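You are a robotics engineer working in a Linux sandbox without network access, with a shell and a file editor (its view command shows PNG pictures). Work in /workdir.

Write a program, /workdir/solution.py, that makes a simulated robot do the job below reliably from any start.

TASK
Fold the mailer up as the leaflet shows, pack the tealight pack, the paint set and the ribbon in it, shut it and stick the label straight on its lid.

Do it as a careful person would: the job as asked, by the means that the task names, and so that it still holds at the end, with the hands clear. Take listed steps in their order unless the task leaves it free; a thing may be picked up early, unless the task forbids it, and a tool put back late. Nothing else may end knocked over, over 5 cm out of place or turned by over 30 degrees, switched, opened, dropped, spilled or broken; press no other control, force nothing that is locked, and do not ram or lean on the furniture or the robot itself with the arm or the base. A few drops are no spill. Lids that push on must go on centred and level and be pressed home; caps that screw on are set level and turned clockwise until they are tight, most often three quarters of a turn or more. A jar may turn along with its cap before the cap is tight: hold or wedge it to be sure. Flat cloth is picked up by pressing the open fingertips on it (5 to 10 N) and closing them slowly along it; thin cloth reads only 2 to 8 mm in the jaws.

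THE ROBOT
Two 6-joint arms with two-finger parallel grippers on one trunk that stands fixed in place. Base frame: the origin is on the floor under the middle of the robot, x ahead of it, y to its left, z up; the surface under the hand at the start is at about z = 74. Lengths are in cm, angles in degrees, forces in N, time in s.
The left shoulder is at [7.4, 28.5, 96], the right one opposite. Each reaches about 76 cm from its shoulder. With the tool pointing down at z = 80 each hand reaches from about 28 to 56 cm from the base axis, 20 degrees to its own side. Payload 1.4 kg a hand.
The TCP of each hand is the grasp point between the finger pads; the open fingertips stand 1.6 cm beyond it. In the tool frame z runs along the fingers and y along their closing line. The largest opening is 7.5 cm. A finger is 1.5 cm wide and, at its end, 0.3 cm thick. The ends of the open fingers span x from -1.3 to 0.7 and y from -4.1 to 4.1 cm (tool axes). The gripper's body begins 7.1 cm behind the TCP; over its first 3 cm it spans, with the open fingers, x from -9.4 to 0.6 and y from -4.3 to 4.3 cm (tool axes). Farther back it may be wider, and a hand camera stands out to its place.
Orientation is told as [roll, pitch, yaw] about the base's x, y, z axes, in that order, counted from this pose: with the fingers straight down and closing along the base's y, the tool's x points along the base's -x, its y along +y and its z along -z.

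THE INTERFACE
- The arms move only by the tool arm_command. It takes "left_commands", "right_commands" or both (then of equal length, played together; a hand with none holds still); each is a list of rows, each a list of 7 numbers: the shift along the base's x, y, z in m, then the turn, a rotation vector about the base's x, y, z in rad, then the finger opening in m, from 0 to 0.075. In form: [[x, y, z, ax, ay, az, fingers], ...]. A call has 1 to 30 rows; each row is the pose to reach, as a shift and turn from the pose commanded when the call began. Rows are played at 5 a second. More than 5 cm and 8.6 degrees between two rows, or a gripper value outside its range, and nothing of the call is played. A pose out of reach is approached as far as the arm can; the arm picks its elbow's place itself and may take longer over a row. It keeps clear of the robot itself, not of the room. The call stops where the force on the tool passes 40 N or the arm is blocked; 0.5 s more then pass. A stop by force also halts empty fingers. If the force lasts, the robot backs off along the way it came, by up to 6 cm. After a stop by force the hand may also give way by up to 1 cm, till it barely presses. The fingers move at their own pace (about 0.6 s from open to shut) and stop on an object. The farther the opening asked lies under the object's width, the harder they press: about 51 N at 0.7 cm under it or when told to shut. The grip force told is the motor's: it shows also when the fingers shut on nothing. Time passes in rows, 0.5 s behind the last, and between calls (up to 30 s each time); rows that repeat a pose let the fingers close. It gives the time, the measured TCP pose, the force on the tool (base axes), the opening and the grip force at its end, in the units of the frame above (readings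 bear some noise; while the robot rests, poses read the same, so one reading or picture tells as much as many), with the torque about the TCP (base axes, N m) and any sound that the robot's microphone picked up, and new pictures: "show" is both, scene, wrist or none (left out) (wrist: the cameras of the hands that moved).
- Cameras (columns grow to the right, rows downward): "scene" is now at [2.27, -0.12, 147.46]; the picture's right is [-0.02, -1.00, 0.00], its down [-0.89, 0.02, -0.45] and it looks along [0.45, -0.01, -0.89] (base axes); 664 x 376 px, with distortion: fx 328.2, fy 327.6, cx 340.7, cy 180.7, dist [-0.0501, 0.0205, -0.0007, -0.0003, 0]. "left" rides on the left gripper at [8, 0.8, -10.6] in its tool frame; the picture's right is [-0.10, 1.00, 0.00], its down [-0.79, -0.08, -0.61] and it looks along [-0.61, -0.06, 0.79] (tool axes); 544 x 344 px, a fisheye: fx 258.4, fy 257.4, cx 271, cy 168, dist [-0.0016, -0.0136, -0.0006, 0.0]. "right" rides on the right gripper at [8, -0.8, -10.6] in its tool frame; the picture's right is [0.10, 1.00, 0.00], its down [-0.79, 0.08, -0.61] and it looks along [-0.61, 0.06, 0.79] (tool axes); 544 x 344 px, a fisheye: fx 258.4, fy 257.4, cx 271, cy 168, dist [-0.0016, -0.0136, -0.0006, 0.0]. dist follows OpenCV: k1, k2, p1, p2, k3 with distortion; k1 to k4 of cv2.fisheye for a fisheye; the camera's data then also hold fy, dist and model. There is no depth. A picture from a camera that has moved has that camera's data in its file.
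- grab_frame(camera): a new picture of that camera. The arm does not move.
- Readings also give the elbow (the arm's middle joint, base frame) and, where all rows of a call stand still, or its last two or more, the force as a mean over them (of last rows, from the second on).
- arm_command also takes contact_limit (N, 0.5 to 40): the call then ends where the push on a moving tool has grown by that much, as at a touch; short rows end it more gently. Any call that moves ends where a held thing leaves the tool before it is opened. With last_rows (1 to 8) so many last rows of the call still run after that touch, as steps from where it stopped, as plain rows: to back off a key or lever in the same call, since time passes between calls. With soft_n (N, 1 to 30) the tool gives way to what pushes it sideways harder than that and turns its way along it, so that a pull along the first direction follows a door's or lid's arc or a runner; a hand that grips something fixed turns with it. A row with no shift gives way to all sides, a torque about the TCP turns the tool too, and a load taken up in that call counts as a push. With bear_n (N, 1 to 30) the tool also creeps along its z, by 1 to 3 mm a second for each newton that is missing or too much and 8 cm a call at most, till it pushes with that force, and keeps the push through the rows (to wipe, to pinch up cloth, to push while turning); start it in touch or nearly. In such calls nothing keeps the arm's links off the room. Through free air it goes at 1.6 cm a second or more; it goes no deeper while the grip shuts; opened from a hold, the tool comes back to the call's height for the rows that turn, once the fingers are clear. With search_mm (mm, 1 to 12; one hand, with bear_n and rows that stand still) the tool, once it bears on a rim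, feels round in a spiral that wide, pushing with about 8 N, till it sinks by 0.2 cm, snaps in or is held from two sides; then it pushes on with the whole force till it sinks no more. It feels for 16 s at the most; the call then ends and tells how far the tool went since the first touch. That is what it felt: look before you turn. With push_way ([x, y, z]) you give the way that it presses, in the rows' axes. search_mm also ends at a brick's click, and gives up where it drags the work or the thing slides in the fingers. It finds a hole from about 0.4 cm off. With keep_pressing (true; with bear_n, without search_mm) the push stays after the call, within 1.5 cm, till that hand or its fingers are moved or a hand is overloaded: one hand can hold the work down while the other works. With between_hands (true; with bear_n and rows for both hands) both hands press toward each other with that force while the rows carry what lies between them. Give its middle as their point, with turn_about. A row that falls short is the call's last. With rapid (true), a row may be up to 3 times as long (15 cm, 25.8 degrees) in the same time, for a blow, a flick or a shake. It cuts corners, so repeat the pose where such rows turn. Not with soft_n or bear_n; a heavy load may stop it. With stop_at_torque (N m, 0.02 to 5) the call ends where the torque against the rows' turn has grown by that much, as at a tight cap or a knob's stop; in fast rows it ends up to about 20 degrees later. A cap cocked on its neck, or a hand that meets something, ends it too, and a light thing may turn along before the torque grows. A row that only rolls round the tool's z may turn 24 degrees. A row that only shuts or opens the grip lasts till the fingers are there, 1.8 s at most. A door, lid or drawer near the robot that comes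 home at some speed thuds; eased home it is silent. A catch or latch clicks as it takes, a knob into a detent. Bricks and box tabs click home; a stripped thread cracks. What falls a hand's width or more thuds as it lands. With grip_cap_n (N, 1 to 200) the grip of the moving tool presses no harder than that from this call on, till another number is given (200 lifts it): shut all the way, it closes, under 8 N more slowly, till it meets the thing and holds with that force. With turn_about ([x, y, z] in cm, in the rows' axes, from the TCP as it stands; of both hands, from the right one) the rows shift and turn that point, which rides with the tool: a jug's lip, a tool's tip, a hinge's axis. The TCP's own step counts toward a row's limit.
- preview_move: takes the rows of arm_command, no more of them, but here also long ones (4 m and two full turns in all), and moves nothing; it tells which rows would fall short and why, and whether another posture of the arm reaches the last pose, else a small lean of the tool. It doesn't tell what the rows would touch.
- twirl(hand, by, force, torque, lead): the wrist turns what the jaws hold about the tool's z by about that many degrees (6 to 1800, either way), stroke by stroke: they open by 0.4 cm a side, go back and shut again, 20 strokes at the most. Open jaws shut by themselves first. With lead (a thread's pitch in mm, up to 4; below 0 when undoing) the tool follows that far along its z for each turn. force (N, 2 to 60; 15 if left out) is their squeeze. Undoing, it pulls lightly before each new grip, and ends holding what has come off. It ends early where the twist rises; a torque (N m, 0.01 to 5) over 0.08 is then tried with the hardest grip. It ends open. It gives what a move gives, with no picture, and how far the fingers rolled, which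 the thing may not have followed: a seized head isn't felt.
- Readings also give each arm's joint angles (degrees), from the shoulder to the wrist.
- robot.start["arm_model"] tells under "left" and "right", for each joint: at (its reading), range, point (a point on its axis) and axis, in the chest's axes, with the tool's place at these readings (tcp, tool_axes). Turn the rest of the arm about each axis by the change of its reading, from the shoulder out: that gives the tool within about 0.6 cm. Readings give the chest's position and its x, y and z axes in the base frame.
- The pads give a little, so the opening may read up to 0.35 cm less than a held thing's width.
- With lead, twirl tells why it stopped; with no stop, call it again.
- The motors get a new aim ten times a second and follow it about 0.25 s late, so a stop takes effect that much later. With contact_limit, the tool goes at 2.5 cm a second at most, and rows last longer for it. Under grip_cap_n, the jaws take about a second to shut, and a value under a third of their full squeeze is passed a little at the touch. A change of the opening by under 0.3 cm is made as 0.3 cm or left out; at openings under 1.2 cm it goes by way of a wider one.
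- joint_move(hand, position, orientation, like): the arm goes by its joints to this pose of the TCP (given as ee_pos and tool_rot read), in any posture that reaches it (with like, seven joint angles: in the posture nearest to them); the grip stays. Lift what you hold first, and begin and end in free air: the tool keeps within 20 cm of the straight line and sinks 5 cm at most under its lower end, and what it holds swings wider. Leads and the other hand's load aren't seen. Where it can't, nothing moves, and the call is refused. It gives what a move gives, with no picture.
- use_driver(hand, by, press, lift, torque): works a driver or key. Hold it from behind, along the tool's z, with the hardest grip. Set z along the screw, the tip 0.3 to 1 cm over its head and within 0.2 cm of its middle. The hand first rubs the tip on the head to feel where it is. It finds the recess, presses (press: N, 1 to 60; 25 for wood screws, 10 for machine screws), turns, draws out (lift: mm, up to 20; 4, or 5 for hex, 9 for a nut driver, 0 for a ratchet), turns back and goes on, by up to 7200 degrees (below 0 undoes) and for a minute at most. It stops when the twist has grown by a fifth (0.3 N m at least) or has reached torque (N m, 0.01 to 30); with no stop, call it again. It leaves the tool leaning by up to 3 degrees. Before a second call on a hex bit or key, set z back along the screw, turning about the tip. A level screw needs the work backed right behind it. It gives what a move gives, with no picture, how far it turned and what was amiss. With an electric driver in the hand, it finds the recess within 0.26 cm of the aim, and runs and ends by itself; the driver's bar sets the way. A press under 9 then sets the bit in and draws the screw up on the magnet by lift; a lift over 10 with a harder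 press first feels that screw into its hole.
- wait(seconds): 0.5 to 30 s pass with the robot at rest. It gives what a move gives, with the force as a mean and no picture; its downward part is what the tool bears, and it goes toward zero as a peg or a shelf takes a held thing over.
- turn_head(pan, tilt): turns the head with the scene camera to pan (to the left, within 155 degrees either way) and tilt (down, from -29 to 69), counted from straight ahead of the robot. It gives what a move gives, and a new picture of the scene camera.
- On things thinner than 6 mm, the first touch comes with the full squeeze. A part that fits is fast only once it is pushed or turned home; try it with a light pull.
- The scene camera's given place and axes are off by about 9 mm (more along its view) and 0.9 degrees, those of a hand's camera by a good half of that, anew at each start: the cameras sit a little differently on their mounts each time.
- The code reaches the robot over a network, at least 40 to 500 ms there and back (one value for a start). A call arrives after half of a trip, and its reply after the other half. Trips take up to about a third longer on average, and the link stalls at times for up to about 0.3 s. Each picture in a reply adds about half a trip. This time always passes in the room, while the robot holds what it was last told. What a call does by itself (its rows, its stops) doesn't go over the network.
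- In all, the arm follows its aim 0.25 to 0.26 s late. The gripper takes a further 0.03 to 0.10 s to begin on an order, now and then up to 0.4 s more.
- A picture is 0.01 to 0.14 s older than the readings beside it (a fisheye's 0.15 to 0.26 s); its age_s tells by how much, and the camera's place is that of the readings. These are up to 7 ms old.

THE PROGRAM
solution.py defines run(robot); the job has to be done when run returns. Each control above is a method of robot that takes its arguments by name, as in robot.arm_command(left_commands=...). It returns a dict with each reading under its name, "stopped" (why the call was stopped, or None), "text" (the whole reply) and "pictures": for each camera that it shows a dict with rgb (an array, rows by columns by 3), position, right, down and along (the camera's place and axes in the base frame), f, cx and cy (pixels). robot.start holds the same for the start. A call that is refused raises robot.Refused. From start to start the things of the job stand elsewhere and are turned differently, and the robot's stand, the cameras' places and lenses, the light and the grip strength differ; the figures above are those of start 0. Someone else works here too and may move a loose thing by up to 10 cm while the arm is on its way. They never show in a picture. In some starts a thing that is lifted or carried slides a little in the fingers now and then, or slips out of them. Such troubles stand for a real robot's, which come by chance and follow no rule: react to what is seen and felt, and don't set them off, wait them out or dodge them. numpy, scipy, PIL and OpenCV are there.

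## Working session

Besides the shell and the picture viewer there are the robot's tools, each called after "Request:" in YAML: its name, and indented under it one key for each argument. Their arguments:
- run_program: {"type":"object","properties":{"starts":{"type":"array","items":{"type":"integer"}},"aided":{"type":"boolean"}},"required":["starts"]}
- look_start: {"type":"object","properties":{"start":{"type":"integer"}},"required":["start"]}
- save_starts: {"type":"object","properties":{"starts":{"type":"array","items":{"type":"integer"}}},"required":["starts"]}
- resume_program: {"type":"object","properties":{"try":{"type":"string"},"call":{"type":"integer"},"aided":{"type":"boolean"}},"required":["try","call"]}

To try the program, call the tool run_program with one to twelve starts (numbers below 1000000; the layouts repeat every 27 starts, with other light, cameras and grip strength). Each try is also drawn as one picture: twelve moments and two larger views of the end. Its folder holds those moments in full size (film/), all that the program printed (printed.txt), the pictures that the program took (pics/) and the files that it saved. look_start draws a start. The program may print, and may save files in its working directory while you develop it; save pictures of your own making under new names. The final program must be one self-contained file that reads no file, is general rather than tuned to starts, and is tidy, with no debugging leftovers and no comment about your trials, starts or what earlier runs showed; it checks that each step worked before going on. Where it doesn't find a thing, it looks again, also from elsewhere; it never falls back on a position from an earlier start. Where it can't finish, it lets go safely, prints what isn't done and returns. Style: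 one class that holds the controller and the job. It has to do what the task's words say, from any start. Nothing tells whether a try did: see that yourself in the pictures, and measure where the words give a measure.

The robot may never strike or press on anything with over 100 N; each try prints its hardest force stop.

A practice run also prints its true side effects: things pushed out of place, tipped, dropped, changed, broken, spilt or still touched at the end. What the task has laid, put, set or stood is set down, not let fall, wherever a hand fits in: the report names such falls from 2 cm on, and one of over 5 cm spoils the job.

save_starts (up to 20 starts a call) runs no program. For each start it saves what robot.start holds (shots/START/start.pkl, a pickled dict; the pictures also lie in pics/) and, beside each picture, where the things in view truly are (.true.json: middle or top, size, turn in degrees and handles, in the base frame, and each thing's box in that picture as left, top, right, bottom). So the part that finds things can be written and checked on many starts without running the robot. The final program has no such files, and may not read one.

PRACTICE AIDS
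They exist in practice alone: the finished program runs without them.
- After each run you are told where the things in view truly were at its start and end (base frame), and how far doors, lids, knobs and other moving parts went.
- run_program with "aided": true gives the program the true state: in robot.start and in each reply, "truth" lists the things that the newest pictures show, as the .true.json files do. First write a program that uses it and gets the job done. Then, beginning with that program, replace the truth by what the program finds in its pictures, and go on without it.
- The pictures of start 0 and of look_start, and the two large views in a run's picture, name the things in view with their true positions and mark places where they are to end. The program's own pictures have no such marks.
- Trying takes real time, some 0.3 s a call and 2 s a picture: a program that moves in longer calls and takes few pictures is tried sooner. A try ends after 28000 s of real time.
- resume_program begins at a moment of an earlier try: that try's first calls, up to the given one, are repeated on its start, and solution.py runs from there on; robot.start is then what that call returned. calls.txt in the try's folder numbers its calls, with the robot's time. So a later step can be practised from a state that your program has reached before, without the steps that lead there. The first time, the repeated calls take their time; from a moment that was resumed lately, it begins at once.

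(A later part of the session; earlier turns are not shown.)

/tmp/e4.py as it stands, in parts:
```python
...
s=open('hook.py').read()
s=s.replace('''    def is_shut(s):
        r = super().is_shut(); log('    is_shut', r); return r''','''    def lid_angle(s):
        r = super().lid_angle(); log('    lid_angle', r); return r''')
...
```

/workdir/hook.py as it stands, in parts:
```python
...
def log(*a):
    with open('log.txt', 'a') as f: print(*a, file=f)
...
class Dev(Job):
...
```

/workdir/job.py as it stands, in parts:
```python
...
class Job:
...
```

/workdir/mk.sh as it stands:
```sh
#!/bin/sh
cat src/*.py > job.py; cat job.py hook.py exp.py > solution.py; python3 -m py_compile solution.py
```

```bash
cd /workdir && cat src/5_pack.py src/6_lid.py src/8_job.py hook.py
```

```text
    # ---------------------------------------------------------------- packing

    def grasp(self, name, centre, yaw):
        """The best waypoint within reach that takes a thing lying there across its width, or None."""
        away = centre - self.arms["right"].points[0]
        ahead, options, (_, width, height) = atan(away[1], away[0]), [], SIZES[name]
        for yaw in ahead + np.arange(-60, 61, 20) if name == "ribbon" else [yaw, yaw + 180]:
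            for back in range(2, 55, 4):
                for side in (0, -8, 8, -14, 14, -20, 20):
                    spin, lift = turn([0, 0, yaw]), 0.55 + 0.45 * width * sin(abs(side)) - height / 2
                    goal = waypoint(centre + spin @ [-0.4, 0, lift], spin @ turn([side, 0, 0]) @ rpy(0, -back, 0),
                                    min(width + 2.4 - abs(side) / 25, 7.5), step=0.6, back=back, side=side)
                    clear_of_trunk = (goal["tip"] - 28 * goal["rot"][:, 2])[0] > 21.6
                    if clear_of_trunk and self.margin("right", goal, beside(goal, 5 * UP)) > 0.7:
                        options.append((abs(back - 26) / 2 + abs(side) - cos(yaw - ahead), goal))
        return min(options, key=lambda option: option[0])[1] if options else None

    def pull_nearer(self, name, found):
        """Hooks the fingertips over the far edge of a thing that can't be taken where it lies, and draws it nearer."""
        away = (found.centre - self.arms["right"].points[0]) * [1, 1, 0]
        away /= np.linalg.norm(away)
        behind = found.centre + away * (2.6 + (self.corners(name)[0] @ found.rot.T @ away).max())
        hook = waypoint(behind + 0.3 * UP, rpy(0, -52, atan(away[1], away[0])), 3, step=1)
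        far = next((far for far in range(12) if self.grasp(name, found.centre - far * away, found.yaw)), None)
        if far is None or self.margin("right", hook) < -1:
            raise RuntimeError(f"the {name} is out of reach")
        self.move(right=beside(hook, 3 * UP, free=True, step=3), rest=2)
        self.move(right=[hook, beside(hook, -(far + 3.5) * away, push=-2 * away - 2 * UP, step=0.7)], rest=3)
        self.move(right=[beside(hook, -(far + 2) * away), beside(hook, 5 * UP - (far + 2) * away)])

    def pick(self, name, found):
        """Takes a thing; gives how it lies in the tool and the tool's lean, or None if that failed."""
        for _ in range(4):
            goal = self.grasp(name, found.centre, found.yaw)
            if not goal:
                return None
            self.move(rest=2, right=beside(goal, 5 * UP, free=True, step=3.5))
            self.settle("right")
            last, found = found, self.find_thing(self.look("right"), name, BOARD)
            if not found:
                return None
            if np.linalg.norm(found.centre - last.centre) < 1.5:
                break
        goal = self.grasp(name, found.centre, found.yaw) or goal
        self.move(right=[beside(goal, 2.5 * UP, step=2), goal])
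        for _ in range(2):
            if self.reply["right_wrist_force"][2] > 9:
                goal = beside(goal, 0.25 * UP)
                self.move(right=goal)
        self.move(right=dict(grip=0), rest=5, grip_cap_n=12)
        self.taken_from = goal
        self.move(right=beside(goal, 5 * UP, grip=0, step=2), rest=4)
        if not self.holds(name):
            return None
        centre = goal["rot"].T @ (found.centre - goal["tip"]) * [1, 0, 1]
        return SimpleNamespace(centre=centre, rot=rpy(0, -goal["back"], 0).T, back=goal["back"])

    def holds(self, name):
        return abs(self.width("right") - SIZES[name][1]) < 0.6 and self.reply["right_grip_force"] > 2

    def filling(self):
        """The area of what lies in the mailer, as far as the scene camera sees it."""
        self.place_tray()
        self.locate("lid")
        camera, (u, v) = self.look(), np.mgrid[-3:5:0.25, -8:8:0.25]
        red, green, _ = self.channels(camera)
        pixels = self.project(camera, self.at(np.stack([u, v, np.full_like(u, 2.2)], -1), self.box))
        return self.sample((red < 1.22 * green) | (red > 2.1 * green), pixels).sum() / 16

    def put(self, name, held):
        """Carries the thing in over the side wall and sets it down on the base, feeling for a way past the walls."""
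        v, tilt = PLACES[name]
        rot = lean("right", 0, tilt, np.clip(held.back, 22, 34))
        gate = waypoint([-1, -23, 10], lean("right", 0, 0, 26))
        corners = (np.vstack(self.corners(name)) @ held.rot.T + held.centre) @ rot.T
        self.move(step=3, right=backed(beside(self.aim("right"), 3 * UP), 2, free=True))
        self.approach("right", {**gate, "free": True}, "lid")
        for u in (0.8, -0.2, 1.6):
            if not self.holds(name):
                break
            down = waypoint([u - corners[:, 0].mean(), v - corners[:, 1].mean(), CARD - corners[:, 2].min()], rot)
            above = beside(down, [0, -0.3 * v, 7.5])
            self.work("right", [beside(above, [-1, 0, 1]), above], rest=2)
            self.settle("right")
            self.work("right", beside(down, 2.4 * UP, step=1.5), rest=2)
            if self.where("right")[2] < self.aim("right")["tip"][2] + 1.2:
                self.settle("right")
                self.work("right", {**down, "step": 0.8, "push": -2 * UP}, rest=2)
                wide, self.taken_from = SIZES[name][1] + 0.6, None
                self.work("right", {**down, "grip": wide}, rest=3, grip_cap_n=200)
                self.work("right", [backed(down, 3, grip=wide), waypoint([-2.5, 0.6 * v, 10.5], rot, wide)])
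                break
            self.work("right", above)
        self.work("right", gate)

    def put_back(self):
        """Sets what the right hand carries down where it was taken from."""
        goal, self.taken_from = self.taken_from, None
        if goal and self.width("right") > 1.5 and self.reply["right_grip_force"] > 2:
            self.move(right=[beside(self.aim("right"), 4 * UP, grip=0), beside(goal, 8 * UP, grip=0, free=True, step=3),
                             {**goal, "grip": 0}, {**goal, "rows": 4}, beside(goal, 6 * UP, step=2)])

    def pack(self):
        """Packs the things one by one; one that is hard to reach waits until the others are out of its way."""
        failures, waited = 0, set()
        while self.to_pack:
            name, filling = self.to_pack[0], self.filling()
            self.filled = filling if self.filled is None else self.filled
            if filling > self.filled + 7:
                self.filled, failures = filling, 0
                self.to_pack.pop(0)
                continue
            failures += 1
            if failures > 4:
                raise RuntimeError(f"the {name} didn't get into the mailer")
            found = self.seek("right", name, BOARD, self.to_pack[1:])
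            goal = self.grasp(name, found.centre, found.yaw)
            if (not goal or goal["back"] > 46 or abs(goal["side"]) > 8) and name not in waited:
                waited.add(name)
                failures = 0
                self.to_pack.append(self.to_pack.pop(0))
            elif not goal:
                self.pull_nearer(name, found)
            else:
                held = self.pick(name, found)
                if held:
                    self.put(name, held)
                self.put_back()
                self.move(right=dict(grip=7.5), grip_cap_n=200)

    # ---------------------------------------------------------------- shutting the lid

    def lid_grip(self, angle, press=0, **more):
        """The right fingers have the upright lid's edge between them."""
        return waypoint(self.folded("lid", [16.5, -7.1, 0], {"back": 90, "lid": angle}), sideways("right", 60, angle),
                        push=-press * UP, **more)

    def fold_wing(self, hand):
        """Swings a wing round into the jaws and squeezes it flat on the lid, so that it stays at a right angle."""
        side, wing = SIDE[hand], hand + "_wing"

        def push(angle, grip, force=0, radius=3.8):
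            rot = turn([0, 0, side * np.interp(angle, [45, 150], [15, 0])]) @ sideways(hand, 62 - 4 * side, 5)
            return self.poke(wing, 17.3, side * (8.62 + radius), {"back": 90, "lid": self.angles["lid"], wing: angle},
                             rot, np.interp(angle, [0, 90, 150, 180], [0.9, 0.6, 0.4, 0.15]), force, grip, side)

        holder, hold = OTHER[hand], self.pinch(OTHER[hand], 90, station=2)
        clear = beside(hold, [-1.8, 0, 0], grip=5)
        self.place_tray()
        self.stand_by(*HANDS)
        self.approach(holder, beside(clear, 6 * UP, free=True), "lid")
        self.work(holder, [clear, hold], rest=3)
        if not 0.12 < self.width(holder) < 0.7:
            raise RuntimeError("the front wall can't be held")
        self.work(holder, {**hold, "push": -10 * UP})
        self.locate()
        self.work(hand, [beside(push(-40, 2), [0, 6 * side, 0], free=True), push(-40, 2)])
        for angle, grip in ((25, 3), (50, 5), (75, 6.5), (100, 6.3), (125, 4.8)):
            self.drive(hand, push(angle, grip, 3 + angle / 125))
        self.angles["lid"] = 5
        self.work(hand, push(180, 0, 0, 2.4), rest=3)
        self.angles["lid"] = -3
        path = [push(angle, grip, 0, 3.3) for angle, grip in ((125, 4.2), (100, 5.5), (60, 6))]
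        self.work(hand, path + [beside(path[-1], [0, 3.5 * side, 0])])
        self.work(holder, [hold, {**clear, "rows": 4}, beside(clear, 6 * UP)])
        self.stand_by(*HANDS)
        self.angles["lid"] = 0

    def tuck_grip(self, lid, tuck, back, radius, grip=None, out=50, push=(0, 0, 0)):
        """One left finger lies on the tuck flap; without a given opening, the other lies on the lid's outside."""
        angles, rot = {"back": 90, "lid": lid, "tuck": tuck}, sideways("left", out, back)
        if grip is None:
            normal = np.array([cos(lid), 0, sin(lid)])
            span = self.folded("lid", [15, 0, 0], angles) - self.folded("tuck", [22.95 + radius, 0, -0.3], angles)
            grip = (0.2 + span @ normal) / (rot[:, 1] @ normal)
        return {**self.poke("tuck", 22.95 + radius, 0, angles, rot, 0.3, 0, grip, 1), "push": np.array(push, float)}

    def bend_tuck(self):
        """Bends the tuck flap over in small steps, always pushing square on it; tells whether it came round."""
        behind = self.tuck_grip(6, -35, 0, 4.2, 4)
        self.work("left", [beside(behind, [0, 13, 0], free=True), behind, self.tuck_grip(6, -5, 10, 3.7, 4)])
        tuck, force = 0, 2.5
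        for _ in range(25):
            ahead = tuck + 12
            back, grip = (np.interp(ahead, [10, 40, 70, 100], keys) for keys in ([15, 25, 12, -5], [4, 4, 4.6, 5]))
            push = -(force + ahead / 40) * np.array([cos(ahead + 3), 0, sin(ahead + 3)])
            goal = self.tuck_grip(6, ahead, back, 3.7, grip, push=push)
            self.work(left=beside(goal, self.lid_shift(), push=push), right=dict(push=[-push[0] / 2, 0, -6]), rest=2)
            u, _, z = (self.local(self.where("left")) - goal["rot"][:, 1] * grip / 2 - self.lid_shift()
                       - self.folded("tuck", [22.95, 0, 0], {"back": 90, "lid": 6}))
            tuck = atan(-u, z) - 2
            force += np.clip((ahead - tuck - 2) / 12, -0.6, 0.7)
            if tuck > 98 or not 2 < np.hypot(u, z) < 5.4:
                break
        bent = tuck > 98 and 2 < np.hypot(u, z) < 5.4
        if bent:
            self.work("left", [beside(self.tuck_grip(6, tuck, -8, 3.7), self.lid_shift(), push=-press * UP, rows=4)
                               for tuck, press in ((115, 6), (130, 5), (148, 3.5))], rest=3)
            self.work("left", [self.tuck_grip(6, 115, -5, 3.8), self.tuck_grip(6, 90, 0, 3.8, 5.5)])
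        loose = self.tuck_grip(6, 50, 0, 4.4, 6.5)
        self.work("left", [beside(loose, (0 if bent else 3) * UP), beside(loose, [0, 12, 3])], right=dict(push=-6 * UP))
        return bent

    def lid_shift(self):
        """How far the lid has pushed the right hand aside."""
        return (self.local(self.where("right")) - self.local(self.aim("right")["tip"])) * [1, 1, 0]

    def fold_tuck(self):
        """The right hand holds the lid by its edge while the left one bends the tuck flap."""
        self.place_tray()
        self.stand_by(*HANDS)
        for _ in range(3):
            around = self.lid_grip(np.clip(self.angles["lid"], -15, 0), grip=7)
            self.approach("right", beside(around, [0, -11, 0], free=True), "lid")
            self.work("right", [around, self.lid_grip(3, grip=5), self.lid_grip(5)], rest=3)
            self.work("right", self.lid_grip(5, 6))
            self.angles["lid"] = 5
            self.locate()
            held = self.width("right") > 0.12 and self.local(self.where("right"))[1] > -8.1
            bent = held and any(self.bend_tuck() for _ in range(3))
            self.work("right", self.lid_grip(5, grip=5), rest=2)
            self.work("right", beside(self.lid_grip(5, grip=5), [0, -9, 0]))
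            if bent:
                self.angles["tuck"] = 78
                return
        raise RuntimeError("the tuck flap can't be bent")

    def shut_lid(self):
        """Keeps the tuck flap bent under while the lid swings down behind the front wall, then presses it home."""
        def swing(lid, tuck, grip=None, back=0):
            back += lid - np.interp(lid, [6, 45], [16, 30])
            push = np.interp(lid, [20, 50], [-0.8, 0]), 0, np.interp(lid, [20, 60], [-3.4, -2.4])
            return self.tuck_grip(lid, tuck, back, 3.6, grip, np.interp(lid, [6, 45], [50, 35]), push)

        def press(lid, back, grip, force):
            rot = sideways("left", 35, back)
            return self.poke("lid", 19.93, 0, {"back": 90, "lid": lid}, rot, 0.2, force, grip, -1)

        start = max(self.lid_angle() + 3, 6)
        if start < 65:
            over = beside(swing(start, 50, 6.5, 10), 0.2 * UP)
            self.approach("left", beside(over, [0, 13, 0], free=True))
            self.work("left", [over, {**swing(start, 88, 5, 5), "push": -UP},
                               *({**swing(start, tuck, back=2), "push": -2 * UP} for tuck in (110, 128))], rest=2)
            for lid, tuck in ((25, 130), (45, 132), (55, 132), (65, 132), (75, 128)):
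                if lid > start and self.drive("left", swing(lid, tuck), 0.4) > 1.3:
                    self.work("left", [beside(goal, 0) for goal in (swing(start, 120), swing(start, 88, 5, 5), over)]
                              + [beside(over, [0, 13, 0])])
                    for hand in HANDS[:2 * (lid < 50)]:
                        self.fold_wing(hand)
                    raise RuntimeError("something is in the lid's way")
        else:
            self.approach("left", backed(press(76, 35, 5, 0), 8, free=True))
        self.work("left", [{**press(*keys), "rows": 4} for keys in (
            (76, 35, 5, 3), (80, 15, 7.5, 4), (87, 5, 7.5, 6), (90, 5, 7.5, 8))], rest=4)
        self.work("left", [press(90, 5, 7.5, 0), backed(press(90, 5, 7.5, 0), 12)])
        self.angles["lid"] = 90
        if self.lid_angle() < 90:
            raise RuntimeError("the lid doesn't stay shut")

    # ---------------------------------------------------------------- the job

    def steps(self):
        """What is to be done, the method that does it, and the creases that it leaves in doubt if it fails."""
        def flap(name, fold):
            return f"fold the {name.replace('_', ' ')} in", partial(self.fold_flap, name, fold), [name, "lid"]

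        def side(hand):
            return (f"roll the {hand} side wall over", partial(self.fold_side, hand),
                    [f"{hand}_outer", f"{hand}_inner"])

        return [("find the flat mailer", self.survey, []),
                ("raise the front wall", self.fold_front, ["front"]),
                flap("right_front_ear", self.fold_front_ear),
                ("raise the back wall", self.fold_back, ["back", "lid"]),
                flap("right_back_ear", self.fold_back_ear),
                ("set the back wall upright", self.straighten_back, ["lid"]),
                side("right"),
                ("change hands", self.change_hands, ["lid"]),
                flap("left_front_ear", self.fold_front_ear),
                flap("left_back_ear", self.fold_back_ear),
                side("left"),
                ("pack the three things", self.pack, ["lid"]),
                flap("left_wing", self.fold_wing),
                ("bend the tuck flap", self.fold_tuck, ["lid", "tuck"]),
                flap("right_wing", self.fold_wing),
                ("shut the lid", self.shut_lid, []),
                ("stick the label on", self.stick_label, [])]

    def let_go(self):
        """Stops pushing, sets down what is carried, opens both hands and takes them clear of the work."""
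        with suppress(RuntimeError, self.robot.Refused):
            self.move(**{hand: dict(push=(0, 0, 0), rows=5) for hand in HANDS})
        self.halt()
        with suppress(RuntimeError, self.robot.Refused):
            self.put_back()
        for hand, arm in self.arms.items():
            if hand == "left" and self.slip is not None:
                continue
            with suppress(RuntimeError, self.robot.Refused):
                self.move(**{hand: dict(grip=min(self.width(hand) + 2.4, 7.5), rows=2)}, rest=2, grip_cap_n=200)
                arm.held_box, here = None, self.aim(hand)
                ways = [backed(here, 9), beside(backed(here, 5), 5 * UP), beside(here, 7 * UP)]
                if here["tip"][2] < TABLE + 21:
                    self.move(step=1.5, **{hand: max(ways, key=lambda goal: min(self.margin(hand, goal), 1))})
        for hand, arm in self.arms.items():
            with suppress(RuntimeError, self.robot.Refused):
                self.park(hand)
            with suppress(self.robot.Refused):
                self.reply = self.robot.joint_move(hand=hand, position=[30, 42 * SIDE[hand], 97.5],
                                                   orientation=[0, 0, 0], like=self.reply[hand + "_joint angles"])
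                arm.sent, arm.q = (np.array([30, 42 * SIDE[hand], 97.5]), DOWN), self.read_joints(hand)

    def attempt(self, what, step, creases):
        """Does a step, beginning it anew if something goes wrong; tells whether it got done."""
        for _ in range(3):
            try:
                step()
                return True
            except (RuntimeError, self.robot.Refused) as trouble:
                print(f"Trying to {what}: {trouble}.")
                self.let_go()
                self.relocate(creases)
        return False

    def run(self):
        steps = self.steps()
        while steps and self.attempt(*steps[0]):
            steps.pop(0)
        if steps:
            print("Not done: " + "; ".join(what for what, _, _ in steps) + ".")
        else:
            print("The mailer is folded, packed, shut and labelled.")


def run(robot):
    Job(robot).run()


# ======================================================== development hook
import pickle, sys, time, traceback
np.set_printoptions(suppress=True, linewidth=170, precision=2)
SHORT = {'front wall':'F','back wall':'B','lid':'L','tuck flap':'T','left front ear':'lfe','right front ear':'rfe','left back ear':'lbe','right back ear':'rbe','left outer wall':'lo','right outer wall':'ro','left wall top':'lt','right wall top':'rt','left inner wall':'li','right inner wall':'ri','left lid wing':'lw','right lid wing':'rw'}
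PIV = {'F': (-5.62, 0), 'B': (5.62, 0), 'lo': (0, 9.82), 'ro': (0, -9.82)}
def log(*a):
    with open('log.txt', 'a') as f: print(*a, file=f)
def truebox(truth):
    T = {t['name']: t for t in truth}; m = T.get('mailer')
    if not m: return None
    A = {SHORT[n[7:]]: t for n, t in T.items() if n[7:] in SHORT}
    y = [atan(A[k]['axis'][1], A[k]['axis'][0]) + o for k, o in (('F', -90), ('B', 90), ('L', 90), ('lo', 0), ('ro', 180)) if k in A]
    return np.array([*m['centre'][:2], np.mean([(a + 180) % 360 - 180 for a in y]) if y else (m['yaw'] + 270) % 360 - 180])
class Counted:
    def __init__(s, robot, n=0): s._r = robot; s.n = n; s.notes = []; s.start = robot.start; s.Refused = robot.Refused; s.truth = robot.start.get('truth') or []
    def __getattr__(s, name):
        f = getattr(s._r, name)
        def call(**k):
            o = f(**k); s.n += 1
            if name == 'preview_move' and 'short' in o['text']: s.notes[:] = [n for n in s.notes if n[:2] != 'PV'] + ['PV%d:' % (1 + sum(int(n[2]) for n in s.notes if n[:2] == 'PV') % 9) + re.sub(r'hand would fall short|the arm would meet|; .*', '', o['text'])[:60]]
            if o.get('truth'): s.truth = o['truth']
            s.notes += re.findall('heard:.*', o.get('text', '')) + ([o['stopped'][:90]] if o.get('stopped') else []) + re.findall('.*short.*', o.get('text', '') if name != 'preview_move' else '')
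            return o
        return call
class Dev(Job):
    gauge = np.zeros(3); last = {}; known = {}
    def caller(s):
        f = sys._getframe(1)
        while f.f_code.co_name in ('move', 'work', 'play', 'drive', 'settle', 'tell', 'approach', 'look', 'carry', 'locate', 'stand_by', 'park', '<genexpr>', '<lambda>'): f = f.f_back
        return f'{f.f_code.co_name}:{f.f_lineno}'
    def tell(s, hands=(), tag=''):
        T = {t['name']: t for t in s.robot.truth}; A = {SHORT[n[7:]]: round(t['now']) for n, t in T.items() if n[7:] in SHORT}
        ch = {k: v for k, v in A.items() if abs(v - s.last.get(k, 0)) > 1.5}; s.last = {**s.last, **ch}; s.known = {**s.known, **A}
        b = truebox(s.robot.truth); box = ''
        if b is not None and s.box is not None:
            d = b - s.gauge - s.box; box = 'd[%.1f,%.1f,%.0f]' % tuple(d) + (' tilt%d' % T['mailer']['tilt'] if T['mailer']['tilt'] > 1 else '')
        H = ' '.join(f"{h[0].upper()}{(s.local(s.where(h)) if s.box is not None else s.where(h)).round(1).tolist()}F{np.array(s.reply[h + '_wrist_force']).round().astype(int).tolist()}g{s.width(h):.1f}/{s.reply[h + '_grip_force']:.0f}".replace(' ', '') for h in hands)
        log(f"[{s.robot.n}] {s.caller()} {tag}", ' '.join(f'{k}={v}' for k, v in ch.items()), '|', box, H, *s.robot.notes); s.robot.notes.clear()
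    def play(s, rows, **k):
        try: super().play(rows, **k)
        finally:
            if s.caller()[:6] != 'settle' and sys._getframe(1).f_code.co_name != 'settle': s.tell(list(rows))
        for c in WATCH.get(s.caller().split(':')[0], ()): s.look(c)
    def move(s, **k):
        P = {h: (k[h] if isinstance(k[h], list) else [k[h]]) for h in HANDS if h in k}
        if s.caller().split(':')[0] not in WATCH: return super().move(**k)
        n = max(map(len, P.values()))
        for i in range(n): super().move(**{**k, **{h: p[i] if i < len(p) else {} for h, p in P.items()}, **({} if i == n - 1 else {'rest': 0})})
    def look(s, name='scene'):
        c = super().look(name)
        pickle.dump(dict(camera=c, box=s.box, angles=s.angles, truth=s.robot.truth, gauge=s.gauge, known=s.known), open(f'snap_{s.robot.n:03d}_{s.caller().split(":")[0]}_{name}.pkl', 'wb'))
        return c
    def fit_mailer(s, camera, loose, reach):
        f = super().fit_mailer(camera, loose, reach); b = truebox(s.robot.truth)
        if reach == 4: return f
        if f and (loose or abs(f.x[:3] / [1, 1, 4]).max() > .3 or f.wrong > 15 or b is None or abs((f.box - b + s.gauge) / [1, 1, 4]).max() > .3): log('    fit', reach, 'moved', f.x[:3], 'err', f.box - (b - s.gauge) if b is not None else '', {k: round(f.angles[k]) for k in loose}, f.matched, f.wrong)
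        if not f: log('    fit none')
        return f
    def calibrate(s, *a):
        ok = super().calibrate(*a); b = truebox(s.robot.truth)
        if ok and b is not None: s.gauge = b - s.box
        log('calibrated', ok, s.box, 'gauge', s.gauge); return ok
    def filling(s):
        a = super().filling(); log('    filling', a, [(t['name'], s.local(t['centre'] - np.r_[s.gauge[:2], 0]).round(1).tolist(), t['yaw'], t['tilt']) for t in s.robot.truth if t['name'] in PLACES]); return a
    def is_bent(s, name):
        r = super().is_bent(name); log('    is_bent', name, r); return r
    def lid_angle(s):
        r = super().lid_angle(); log('    lid_angle', r); return r
    def choose_place(s, *a):
        g = super().choose_place(*a); log('    place', g); return g
    def relocate(s, c):
        super().relocate(c); log('    relocated', s.box, {k: round(s.angles.get(k, 0)) for k in c})
    def save(s, name):
        pickle.dump(dict(n=s.robot.n, seen={h: s.read_joints(h) for h in HANDS}, job={k: v for k, v in s.__dict__.items() if k not in ('robot', 'reply')}), open('ck_' + name + '.pkl', 'wb'))
        log(f"== {name} call {s.robot.n} t={s.reply['time_s']:.0f} cpu={time.process_time():.0f}", s.box, ' '.join(f'{k}={v}' for k, v in s.known.items() if abs(v) > 2))
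NAMES = 'find front rfe back rbe straight rside change lfe lbe lside tea lw tuck rw shut label'.split()
def run(robot):
    j = Dev(Counted(robot))
    def logged(step):
        def go():
            try: step()
            except Exception:
                log('TROUBLE', [f'{f.name}:{f.lineno}' for f in traceback.extract_tb(sys.exc_info()[2])[1:]], repr(sys.exc_info()[1]))
                try: j.look()
                except Exception: pass
                if not RETRY: raise KeyboardInterrupt
                raise
        return go
    try:
        if RESUME:
            import glob
            sts = [(p, pickle.load(open(p, 'rb'))) for r in (RESUME if isinstance(RESUME, list) else [RESUME]) for p in glob.glob('/workdir/runs/%s*/ck_%s.pkl' % r)]
            p, st = min(sts, key=lambda e: sum(abs(e[1]['job']['arms'][h].q - j.read_joints(h)).sum() for h in HANDS) if 'seen' not in e[1] else sum(abs(e[1]['seen'][h] - j.read_joints(h)).sum() for h in HANDS))
            first = p.split('ck_')[1][:-4]; first = {'pai': 'tea', 'rib': 'tea'}.get(first, first); log('resumed', p); st['job']['filled'] = None if isinstance(st['job'].get('filled'), dict) else st['job'].get('filled'); j.__dict__.update(st['job']); j.robot.n = st['n']; fix(j)
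        for name, (what, step, creases) in list(zip(NAMES, j.steps()))[NAMES.index(first) if RESUME else 0:]:
            j.save(name)
            if name == UNTIL: break
            if not j.attempt(what, logged(step), creases): log('FAILED', name); return
        else: j.save('end')
        extra(j)
    except (Exception, KeyboardInterrupt):
        log('FAILED', [f'{f.name}:{f.lineno}' for f in traceback.extract_tb(sys.exc_info()[2])], repr(sys.exc_info()[1]))
RETRY = True
RESUME = None; UNTIL = None; WATCH = {}
def extra(j): pass
def fix(j): pass
def _slip(s):
    r = Job.label_slip(s); log('    slip', r, [(s.local(np.array(t['centre']) - np.r_[s.gauge[:2], 0]) - s.local(s.where('left')), t['yaw'], t['tilt']) for t in s.robot.truth if t['name'] == 'label']); return r
Dev.label_slip = _slip
```

Request:
resume_program:
  try: "110_start68"
  call: 299
  aided: true

```text
start 68: the program ran to its end; ended at 329 s after 0 calls; force stops 0; side effects: parcel front is still touched; picture: runs/113_start68/film.png
truly, at the start (base frame, cm): mailer middle [32.1, 11.3, 74.1], turned -100.0 degrees; tealight pack middle [30.1, -22.8, 75.9], turned -103.0 degrees; mailer inside top [32.5, 11.2, 74.3], turned -100.0 degrees; paint set middle [38.7, -25.2, 75.9], turned -110.0 degrees; ribbon middle [47.4, -27.7, 75.8], turned -106.0 degrees; label middle [39.5, 46.0, 81.5], turned -90.0 degrees; mailer front wall middle [23.5, 12.8, 74.1], turned to 0.0 degrees (shut 90.0, open 0.0); mailer right front ear middle [21.6, 0.9, 74.1], turned to -0.0 degrees (shut 90.0, open 0.0); mailer right outer wall middle [30.0, -1.5, 74.1], turned to -0.0 degrees (shut 90.0, open 0.0); mailer right wall top middle [29.4, -5.0, 74.1], turned to 0.0 degrees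 (shut 90.0, open 0.0); mailer left front ear middle [25.6, 24.6, 74.1], turned to -0.0 degrees (shut 90.0, open 0.0); mailer back wall middle [40.8, 9.8, 74.1], turned to -0.0 degrees (shut 90.0, open 0.0); mailer left outer wall middle [34.3, 24.1, 74.1], turned to -0.0 degrees (shut 90.0, open 0.0); mailer right back ear middle [38.7, -2.0, 74.1], turned to 0.0 degrees (shut 90.0, open 0.0); mailer right inner wall middle [28.8, -8.3, 74.1], turned to 0.0 degrees (shut 90.0, open 0.0); mailer left wall top middle [34.9, 27.5, 74.1], turned to 0.0 degrees (shut 90.0, open 0.0)
truly, at the end (base frame, cm): mailer middle [38.1, 6.7, 74.1], turned -89.0 degrees; tealight pack middle [30.1, -22.8, 75.9], turned -103.0 degrees; mailer inside top [38.5, 6.8, 74.3], turned -89.0 degrees; paint set middle [38.7, -25.2, 75.9], turned -110.0 degrees; ribbon middle [47.4, -27.7, 75.8], turned -106.0 degrees; label middle [39.5, 46.0, 81.5], turned -90.0 degrees; mailer left front ear middle [32.1, 18.7, 77.2], turned to -0.3 degrees (shut 90.0, open 0.0); mailer front wall middle [32.3, 6.7, 77.3], turned to 86.5 degrees (shut 90.0, open 0.0); mailer right lid wing middle [44.7, -4.2, 85.9], turned to -3.0 degrees (shut 90.0, open 0.0); mailer left outer wall middle [37.9, 19.7, 74.2], turned to 0.2 degrees (shut 90.0, open 0.0); mailer left wall top middle [37.9, 23.2, 74.2], turned to 1.2 degrees (shut 90.0, open 0.0); mailer back wall middle [43.6, 6.8, 77.3], turned to 91.8 degrees (shut 90.0, open 0.0); mailer left back ear middle [45.0, 18.3, 77.2], turned to -37.7 degrees (shut 90.0, open 0.0); mailer right back ear middle [41.3, -2.8, 77.1], turned to 88.5 degrees (shut 90.0, open 0.0); mailer right inner wall middle [38.4, -13.2, 74.2], turned to 0.0 degrees (shut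 90.0, open 0.0); mailer left lid wing middle [44.3, 17.9, 85.9], turned to 1.3 degrees (shut 90.0, open 0.0)
truly, parts that move: mailer front wall turns from 90 (shut) to 0 (open) degrees: 0 at the start, 0 to 86.5 on the way, 86.5 at the end; mailer right front ear turns from 90 (shut) to 0 (open) degrees: -0 at the start, -0 to -0 on the way, -0 at the end; mailer right outer wall turns from 90 (shut) to 0 (open) degrees: -0 at the start, -0 to -0 on the way, -0 at the end; mailer right wall top turns from 90 (shut) to 0 (open) degrees: 0 at the start, 0 to 0 on the way, 0 at the end; mailer left front ear turns from 90 (shut) to 0 (open) degrees: -0 at the start, -0.3 to -0 on the way, -0.3 at the end; mailer back wall turns from 90 (shut) to 0 (open) degrees: -0 at the start, -0 to 91.8 on the way, 91.8 at the end; mailer left outer wall turns from 90 (shut) to 0 (open) degrees: -0 at the start, -0 to 0.2 on the way, 0.2 at the end; mailer right back ear turns from 90 (shut) to 0 (open) degrees: 0 at the start, 0 to 88.5 on the way, 88.5 at the end
```

```bash
cd /workdir && cat runs/113_start68/log.txt | cut -c1-300; cat runs/113_start68/printed.txt | tail; grep '^==' runs/110_start68/log.txt | cut -c1-100
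```

```text
resumed /workdir/runs/110_start68/ck_rside.pkl
FAILED ['run:1865', 'save:1843'] AttributeError("Can't get local object 'fix.<locals>.press_tabs'")
== find call 0 t=0 cpu=1 None 
== front call 57 t=64 cpu=8 [ 32.28  11.13 -10.5 ] 
== rfe call 217 t=230 cpu=10 [38.05  6.03 -0.69] F=61
== back call 244 t=258 cpu=11 [38.22  6.11 -0.3 ] F=86 rfe=93
== rbe call 273 t=294 cpu=12 [38.08  6.56 -0.41] lbe=-38 F=90 B=93 L=-15 rfe=94 rbe=-38 rw=12
== straight call 291 t=318 cpu=12 [38.12  6.56 -0.19] lbe=-38 F=87 B=81 L=-14 rfe=93 rbe=89 rw=12
== rside call 299 t=329 cpu=13 [38.17  6.52  0.08] lbe=-38 F=86 B=92 L=-10 rfe=93 rbe=88 rw=-3
```

```bash
cd /workdir && cat > exp.py <<'EOF'
RESUME=[('110_start68','rside'),('110_start78','back'),('110_start70','front'),('110_start76','tea'),('110_start67','tea'),('110_start73','tea'),('110_start80','lw')]
def fix(j):
    if j.robot.n == 299:
        global UNTIL
        UNTIL = 'lfe'
        def press_tabs(s, hand):
            del Dev.press_tabs
            Dev.width = lambda s, hand: 2.0
            try: s.press_tabs(hand)
            finally: del Dev.width
        Dev.press_tabs = press_tabs
_drive = Job.drive
def drive(s, *a):
    m = _drive(s, *a); log('    miss %.2f' % m); return m
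Dev.drive = drive
EOF
./mk.sh
```

```text
(no output)
```

Request:
resume_program:
  try: "110_start68"
  call: 299
  aided: true

```text
start 68: the program ran to its end; ended at 531 s after 186 calls; force stops 0; side effects: none; picture: runs/114_start68/film.png
truly, at the start (base frame, cm): mailer middle [32.1, 11.3, 74.1], turned -100.0 degrees; tealight pack middle [30.1, -22.8, 75.9], turned -103.0 degrees; mailer inside top [32.5, 11.2, 74.3], turned -100.0 degrees; paint set middle [38.7, -25.2, 75.9], turned -110.0 degrees; ribbon middle [47.4, -27.7, 75.8], turned -106.0 degrees; label middle [39.5, 46.0, 81.5], turned -90.0 degrees; mailer front wall middle [23.5, 12.8, 74.1], turned to 0.0 degrees (shut 90.0, open 0.0); mailer right front ear middle [21.6, 0.9, 74.1], turned to -0.0 degrees (shut 90.0, open 0.0); mailer right outer wall middle [30.0, -1.5, 74.1], turned to -0.0 degrees (shut 90.0, open 0.0); mailer right wall top middle [29.4, -5.0, 74.1], turned to 0.0 degrees (shut 90.0, open 0.0); mailer left front ear middle [25.6, 24.6, 74.1], turned to -0.0 degrees (shut 90.0, open 0.0); mailer back wall middle [40.8, 9.8, 74.1], turned to -0.0 degrees (shut 90.0, open 0.0); mailer left outer wall middle [34.3, 24.1, 74.1], turned to -0.0 degrees (shut 90.0, open 0.0); mailer right back ear middle [38.7, -2.0, 74.1], turned to 0.0 degrees (shut 90.0, open 0.0); mailer right inner wall middle [28.8, -8.3, 74.1], turned to 0.0 degrees (shut 90.0, open 0.0); mailer left wall top middle [34.9, 27.5, 74.1], turned to 0.0 degrees (shut 90.0, open 0.0)
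truly, at the end (base frame, cm): mailer middle [39.6, 7.8, 74.1], turned -90.0 degrees; tealight pack middle [30.1, -22.8, 75.9], turned -103.0 degrees; mailer inside top [40.0, 7.9, 74.3], turned -90.0 degrees; paint set middle [38.7, -25.2, 75.9], turned -110.0 degrees; ribbon middle [47.4, -27.7, 75.8], turned -106.0 degrees; label middle [39.5, 46.0, 81.5], turned -90.0 degrees; label feeder middle [44.5, 46.0, 77.7], turned -90.0 degrees; mailer left inner wall middle [39.5, 27.8, 74.3], turned to 1.0 degrees (shut 90.0, open 0.0); project board middle [38.7, -25.2, 74.4], turned -106.0 degrees; mailer left front ear middle [32.4, 19.8, 76.8], turned to -0.3 degrees (shut 90.0, open 0.0); mailer left wall top middle [39.5, 24.3, 74.2], turned to 0.9 degrees (shut 90.0, open 0.0); mailer left lid wing middle [47.5, 18.9, 85.7], turned to 1.2 degrees (shut 90.0, open 0.0); mailer left outer wall middle [39.5, 20.8, 74.2], turned to 0.3 degrees (shut 90.0, open 0.0); yellow t-shirt middle [56.7, -47.9, 77.4], its own corners (two of the hem, then the upper outer ends) [[66.4, -44.7, 74.3], [57.1, -44.4, 74.1], [49.8, -40.7, 74.4], [60.1, -57.4, 74.1]], the middle of its top edge [47.2, -52.0, 75.1], 23% lying open; mailer left back ear middle [47.0, 19.4, 77.0], turned to -37.6 degrees (shut 90.0, open 0.0); mailer right inner wall middle [39.8, -6.6, 81.3], turned to 57.1 degrees (shut 90.0, open 0.0)
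truly, parts that move: mailer front wall turns from 90 (shut) to 0 (open) degrees: 0 at the start, 0 to 91 on the way, 61.3 at the end; mailer right front ear turns from 90 (shut) to 0 (open) degrees: -0 at the start, -0 to 149.5 on the way, 79.7 at the end; mailer right outer wall turns from 90 (shut) to 0 (open) degrees: -0 at the start, -0 to 90.4 on the way, 35.9 at the end; mailer right wall top turns from 90 (shut) to 0 (open) degrees: 0 at the start, -3.6 to 79.8 on the way, 14.6 at the end; mailer left front ear turns from 90 (shut) to 0 (open) degrees: -0 at the start, -0.3 to -0 on the way, -0.3 at the end; mailer back wall turns from 90 (shut) to 0 (open) degrees: -0 at the start, -0 to 91.8 on the way, 85.3 at the end; mailer left outer wall turns from 90 (shut) to 0 (open) degrees: -0 at the start, -0 to 2.6 on the way, 0.3 at the end; mailer right back ear turns from 90 (shut) to 0 (open) degrees: 0 at the start, 0 to 91 on the way, 87.4 at the end
Trying to roll the right side wall over: the right wall's tabs didn't click home.
Trying to roll the right side wall over: the right wall's tabs didn't click home.
Trying to roll the right side wall over: the right wall's tabs didn't click home.
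```

Request:
resume_program:
  try: "110_start80"
  call: 542
  aided: true

```text
start 80: the program ran to its end; ended at 923 s after 377 calls; force stops 0; side effects: parcel label is still touched; picture: runs/115_start80/film.png
truly, at the start (base frame, cm): mailer middle [45.2, -8.2, 74.1], turned -67.0 degrees; tealight pack middle [49.0, -57.4, 75.9], turned 6.0 degrees; mailer inside top [45.6, -8.0, 74.3], turned -67.0 degrees; paint set middle [48.6, -48.4, 75.9], turned -1.0 degrees; ribbon middle [48.2, -39.4, 75.8], turned 3.0 degrees; label middle [54.5, 26.0, 81.5], turned -90.0 degrees; mailer right front ear middle [41.9, -22.6, 74.1], turned to -0.0 degrees (shut 90.0, open 0.0); mailer front wall middle [37.1, -11.6, 74.1], turned to 0.0 degrees (shut 90.0, open 0.0); mailer left inner wall middle [37.5, 10.2, 74.1], turned to 0.0 degrees (shut 90.0, open 0.0); mailer right outer wall middle [50.2, -20.2, 74.1], turned to -0.0 degrees (shut 90.0, open 0.0); label feeder middle [59.5, 26.0, 77.7], turned -90.0 degrees; mailer right wall top middle [51.6, -23.4, 74.1], turned to 0.0 degrees (shut 90.0, open 0.0); mailer right inner wall middle [52.9, -26.5, 74.1], turned to 0.0 degrees (shut 90.0, open 0.0); mailer left wall top middle [38.8, 7.0, 74.1], turned to 0.0 degrees (shut 90.0, open 0.0); mailer left front ear middle [32.6, -0.5, 74.1], turned to -0.0 degrees (shut 90.0, open 0.0); project board middle [48.6, -48.4, 74.4], turned 3.0 degrees
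truly, at the end (base frame, cm): mailer middle [50.0, -7.4, 74.1], turned -93.0 degrees; tealight pack middle [49.8, -1.6, 75.3], turned 0.0 degrees; mailer inside top [50.4, -7.5, 74.3], turned -93.0 degrees; paint set middle [49.3, -12.8, 75.3], turned -3.0 degrees; ribbon middle [49.8, -7.8, 75.2], turned 13.0 degrees; label middle [28.4, 41.4, 92.2], turned -177.0 degrees; project board middle [48.6, -48.4, 74.4], turned 3.0 degrees; mailer right wall top middle [49.5, -17.0, 80.5], turned to 88.4 degrees (shut 90.0, open 0.0); mailer right lid wing middle [53.2, -16.2, 86.1], turned to 92.5 degrees (shut 90.0, open 0.0); mailer right outer wall middle [49.5, -17.3, 77.3], turned to 89.6 degrees (shut 90.0, open 0.0); mailer right inner wall middle [49.5, -16.6, 77.4], turned to 90.9 degrees (shut 90.0, open 0.0); label feeder middle [59.5, 26.0, 77.7], turned -90.0 degrees; mailer right back ear middle [52.7, -17.1, 77.2], turned to 89.5 degrees (shut 90.0, open 0.0); mailer tuck flap middle [53.6, -7.6, 92.8], turned to 63.1 degrees (shut 90.0, open 0.0); mailer front wall middle [44.3, -7.2, 77.3], turned to 90.0 degrees (shut 90.0, open 0.0); mailer lid middle [55.9, -7.7, 85.9], turned to -1.4 degrees (shut 90.0, open 0.0)
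truly, parts that move: mailer right front ear turns from 90 (shut) to 0 (open) degrees: -0 at the start, -0 to 170.5 on the way, 89.5 at the end; mailer front wall turns from 90 (shut) to 0 (open) degrees: 0 at the start, 0 to 116.7 on the way, 90 at the end; mailer left inner wall turns from 90 (shut) to 0 (open) degrees: 0 at the start, 0 to 108.5 on the way, 87.7 at the end; mailer right outer wall turns from 90 (shut) to 0 (open) degrees: -0 at the start, -0 to 90.4 on the way, 89.6 at the end; mailer right wall top turns from 90 (shut) to 0 (open) degrees: 0 at the start, 0 to 97.6 on the way, 88.4 at the end; mailer right inner wall turns from 90 (shut) to 0 (open) degrees: 0 at the start, 0 to 111.5 on the way, 90.9 at the end; mailer left wall top turns from 90 (shut) to 0 (open) degrees: 0 at the start, 0 to 97.9 on the way, 91.7 at the end; mailer left front ear turns from 90 (shut) to 0 (open) degrees: -0 at the start, -0.4 to 172 on the way, 89.5 at the end
Trying to fold the right wing in: it doesn't stay bent.
Trying to stick the label on: the mailer doesn't look as it should.
Trying to stick the label on: the mailer doesn't look as it should.
Trying to stick the label on: the mailer doesn't look as it should.
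```

```bash
cd /workdir && cut -c1-190 runs/114_start68/log.txt | head -70
```

```text
resumed /workdir/runs/110_start68/ck_rside.pkl
== rside call 299 t=329 cpu=1 [38.17  6.52  0.08] lbe=-38 F=86 B=92 L=-10 rfe=93 rbe=88 rw=-3
[302] hold_front:1086   | d[0.1,0.0,-0] L[-5.8,6.1,3.4]F[1,1,11]g0.2/58
[304] lift_side:1235  F=82 lo=3 lt=9 li=3 | d[0.3,0.6,0] tilt15 L[-5.9,7.0,5.7]F[1,0,5]g0.2/58 R[-4.6,-25.4,7.5]F[0,-2,1]g0.0/45
[306] lift_side:1236   | d[0.3,0.6,0] tilt15 R[-1.4,-20.3,3.9]F[0,-1,2]g0.0/45
[308] lift_side:1237  ri=7 rt=8 F=87 lo=1 ro=16 lt=1 | d[0.0,0.6,0] L[-6.0,6.5,3.3]F[-2,5,13]g0.2/58
    fit 2 moved [-0.06  0.57  0.25] err [-0.07 -0.04 -0.03] {} 218 0
[311] roll_side:1252  ri=69 rfe=90 ro=88 rt=79 | d[0.1,0.0,0] R[-0.6,-8.7,3.0]F[-1,0,2]g3.8/1
[313] press_tabs:1263  ri=71 | d[0.2,0.0,1] R[2.5,-8.5,2.9]F[-2,1,1]g2.0/1
[315] press_tabs:1264  ri=111 ro=90 rt=69 | d[0.2,0.0,1] R[2.7,-9.5,2.9]F[-2,0,2]g2.0/58
[317] press_tabs:1263  ro=88 ri=92 rt=67 | d[0.2,0.0,1] R[2.7,-9.4,3.3]F[-1,2,-1]g2.0/0
[319] press_tabs:1264  ri=112 ro=90 | d[0.3,0.0,1] R[2.6,-9.5,3.3]F[0,1,0]g2.0/58
[321] press_tabs:1263  ri=90 ro=88 rt=64 | d[0.3,0.0,1] R[3.1,-8.9,3.1]F[0,0,2]g2.0/0
[323] press_tabs:1264  ri=112 ro=90 rt=68 | d[0.3,0.0,1] R[3.1,-9.5,3.0]F[-2,0,4]g2.0/58
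[325] press_tabs:1263  ro=88 ri=95 rt=65 | d[0.3,0.0,1] R[2.8,-9.4,3.4]F[0,1,-1]g2.0/0
[327] press_tabs:1264  ri=111 ro=90 rt=69 | d[0.3,0.0,1] R[2.7,-9.5,3.4]F[0,0,0]g2.0/58
[329] press_tabs:1278  rt=44 ri=65 ro=51 rfe=88 | d[0.3,0.0,1] R[-1.1,-14.8,9.0]F[1,0,0]g2.0/0
TROUBLE ['fold_side:1285', 'press_tabs:1887', 'press_tabs:1280'] RuntimeError("the right wall's tabs didn't click home")
[332] let_go:1723   | d[0.3,-0.3,1] L[-5.7,5.4,3.5]F[-1,1,0]g0.2/58 R[-1.1,-14.8,9.0]F[1,1,0]g6.1/0
[334] let_go:1731  F=66 | d[1.2,-0.3,-2] L[-5.6,5.5,3.5]F[-1,1,0]g2.6/0
[336] let_go:1735  F=61 | d[1.4,-0.1,-3] L[-6.0,9.9,11.3]F[0,0,-1]g2.6/0
[338] let_go:1731   | d[1.4,-0.1,-3] R[-1.2,-14.8,9.0]F[1,0,-1]g7.5/0
[340] let_go:1735  li=1 | d[1.4,-0.1,-3] R[-6.1,-18.4,15.8]F[1,2,1]g7.5/0
[342] let_go:1738  L=-12 | d[1.4,-0.1,-3] L[-7.9,35.0,22.1]F[-1,-1,0]g7.5/0
[345] let_go:1738   | d[1.4,-0.1,-3] R[-8.7,-48.7,22.0]F[-1,1,-1]g7.5/0
    relocated [39.6   6.87 -2.11] {'right_outer': 52, 'right_inner': 55}
[349] hold_front:1072  B=89 | d[-0.1,0.2,-0] L[-9.0,6.1,12.7]F[1,0,-1]g3.0/0
    fit 2 moved [ 0.26 -0.01 -0.04] err [ 0.38 -0.18  0.34] {} 149 0
[352] hold_front:1074   | d[-0.4,0.2,-0] L[-9.3,6.2,6.4]F[0,0,1]g3.0/0
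[356] hold_front:1076   | d[-0.1,0.2,-0] L[-7.2,6.1,2.9]F[-1,-1,0]g0.2/58
[358] hold_front:1079  F=90 | d[-0.2,0.3,0] L[-5.9,6.3,3.1]F[-2,-1,4]g0.2/58
[361] hold_front:1085   | d[0.1,0.2,-0] tilt2 L[-5.4,6.1,3.4]F[-1,0,0]g0.2/58
[363] hold_front:1085  F=86 | d[0.8,0.2,-0] tilt3 L[-5.0,6.0,3.7]F[1,0,0]g0.2/58
[369] hold_front:1085  F=90 | d[0.0,0.3,0] L[-5.8,6.2,3.1]F[-1,1,10]g0.2/58
[372] hold_front:1086  F=87 | d[0.0,0.1,-0] L[-5.9,6.2,3.0]F[2,0,8]g0.2/58
[374] roll_side:1249   | d[0.0,0.1,-0] R[-3.6,-17.9,12.3]F[1,1,0]g5.9/0
[377] roll_side:1252  ri=114 rt=-3 ro=81 rfe=150 F=91 | d[0.5,1.4,5] R[-0.1,-7.2,5.7]F[-5,-11,17]g4.6/49
[379] press_tabs:1263  rt=26 ri=86 F=87 rfe=139 | d[1.6,2.4,9] R[5.2,-6.7,6.5]F[-1,0,8]g3.5/1
[381] press_tabs:1264  rt=35 ri=66 ro=85 rfe=93 | d[1.6,2.4,8] R[6.0,-7.2,7.2]F[-2,-1,8]g0.0/44
[383] press_tabs:1263  rt=48 ro=90 rbe=91 | d[1.6,2.4,8] R[5.6,-7.9,7.1]F[0,-2,6]g3.4/0
[385] press_tabs:1264  ri=76 rt=43 rbe=89 ro=55 | d[1.5,2.2,7] R[5.2,-8.1,6.7]F[0,-1,5]g0.0/44
[387] press_tabs:1263  ri=78 rt=41 B=87 | d[1.5,2.2,7] R[5.9,-7.4,6.7]F[1,-2,9]g3.4/0
[389] press_tabs:1264   | d[1.5,2.2,7] R[6.0,-7.3,6.7]F[0,-1,8]g0.0/45
[391] press_tabs:1263  ri=80 rt=39 | d[1.5,2.2,7] R[5.4,-7.9,6.8]F[0,-2,6]g3.4/0
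[393] press_tabs:1264   | d[1.5,2.2,7] R[5.3,-8.0,6.7]F[-1,-1,6]g0.0/45
[395] press_tabs:1278  ri=56 rt=16 ro=34 rbe=87 | d[1.1,1.8,5] R[-1.0,-14.7,9.0]F[1,0,-1]g6.0/0
TROUBLE ['fold_side:1285', 'press_tabs:1280'] RuntimeError("the right wall's tabs didn't click home")
[398] let_go:1723   | d[0.1,0.6,1] L[-6.0,6.4,3.2]F[-1,1,0]g0.2/58 R[-1.0,-14.7,9.0]F[2,0,0]g6.0/0
[400] let_go:1731  F=64 ro=36 | d[0.8,0.7,-1] L[-6.4,6.4,3.1]F[0,0,0]g2.7/0
[402] let_go:1735  F=61 | d[1.0,0.8,-2] L[-6.4,10.6,11.1]F[1,0,-2]g2.7/0
[404] let_go:1731   | d[1.0,0.8,-2] R[-1.1,-14.6,9.1]F[0,0,0]g7.5/0
[406] let_go:1735   | d[1.0,0.8,-2] R[-5.9,-18.2,15.9]F[1,1,0]g7.5/0
[408] let_go:1738   | d[1.0,0.8,-2] L[-8.2,35.1,22.1]F[-2,-1,-1]g7.5/0
[411] let_go:1738   | d[1.0,0.8,-2] R[-9.0,-48.4,21.9]F[-1,1,-1]g7.5/0
    relocated [39.56  7.32 -0.81] {'right_outer': 31, 'right_inner': 17}
[415] hold_front:1072   | d[-0.3,0.2,-1] L[-9.4,5.9,12.5]F[1,0,0]g3.0/0
    fit 2 moved [ 0.26 -0.02 -0.09] err [ 0.54 -0.23  1.  ] {} 179 27
[418] hold_front:1074   | d[-0.5,0.2,-1] L[-9.9,6.1,6.2]F[-1,0,0]g3.0/0
[426] hold_front:1076  F=59 L=-14 | d[-0.1,0.3,-1] L[-7.3,5.8,3.0]F[-1,1,0]g0.2/58
[428] hold_front:1079  F=90 | d[-0.2,0.4,-0] L[-5.9,5.9,3.2]F[-1,-1,3]g0.2/58
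    fit 2 moved [-0.24  0.22  0.18] err [-0.   -0.22  0.61] {} 241 29
[431] hold_front:1085  F=88 | d[0.1,0.2,-1] tilt2 L[-5.4,5.7,3.6]F[0,0,-1]g0.2/58
[433] hold_front:1085  F=86 | d[0.9,0.8,1] tilt2 L[-5.0,6.0,3.7]F[1,0,0]g0.2/58
[441] hold_front:1085  F=89 | d[0.4,0.6,0] L[-5.4,5.9,3.2]F[-1,1,10]g0.2/57
    fit 2 moved [0.4  0.53 0.81] err [ 0.   -0.11  0.45] {} 232 32
[444] hold_front:1086  F=86 | d[-0.0,0.1,-0] L[-5.9,5.6,3.1]F[0,-1,9]g0.2/59
[446] roll_side:1249   | d[-0.0,0.1,-0] R[-3.7,-17.9,12.2]F[2,0,0]g6.2/0
    fit 2 moved [ 0.11 -0.01 -0.02] err [ 0.11 -0.11  0.43] {} 168 31
[449] roll_side:1252  ri=115 rt=-4 ro=83 rfe=145 F=90 rbe=89 | d[0.5,1.2,4] tilt2 R[-0.3,-7.2,5.7]F[-6,-10,18]g4.5/40
[451] press_tabs:1263  rt=20 ri=92 F=86 rfe=135 | d[1.6,2.4,8] R[4.7,-6.7,6.4]F[-4,-1,9]g3.5/3
```

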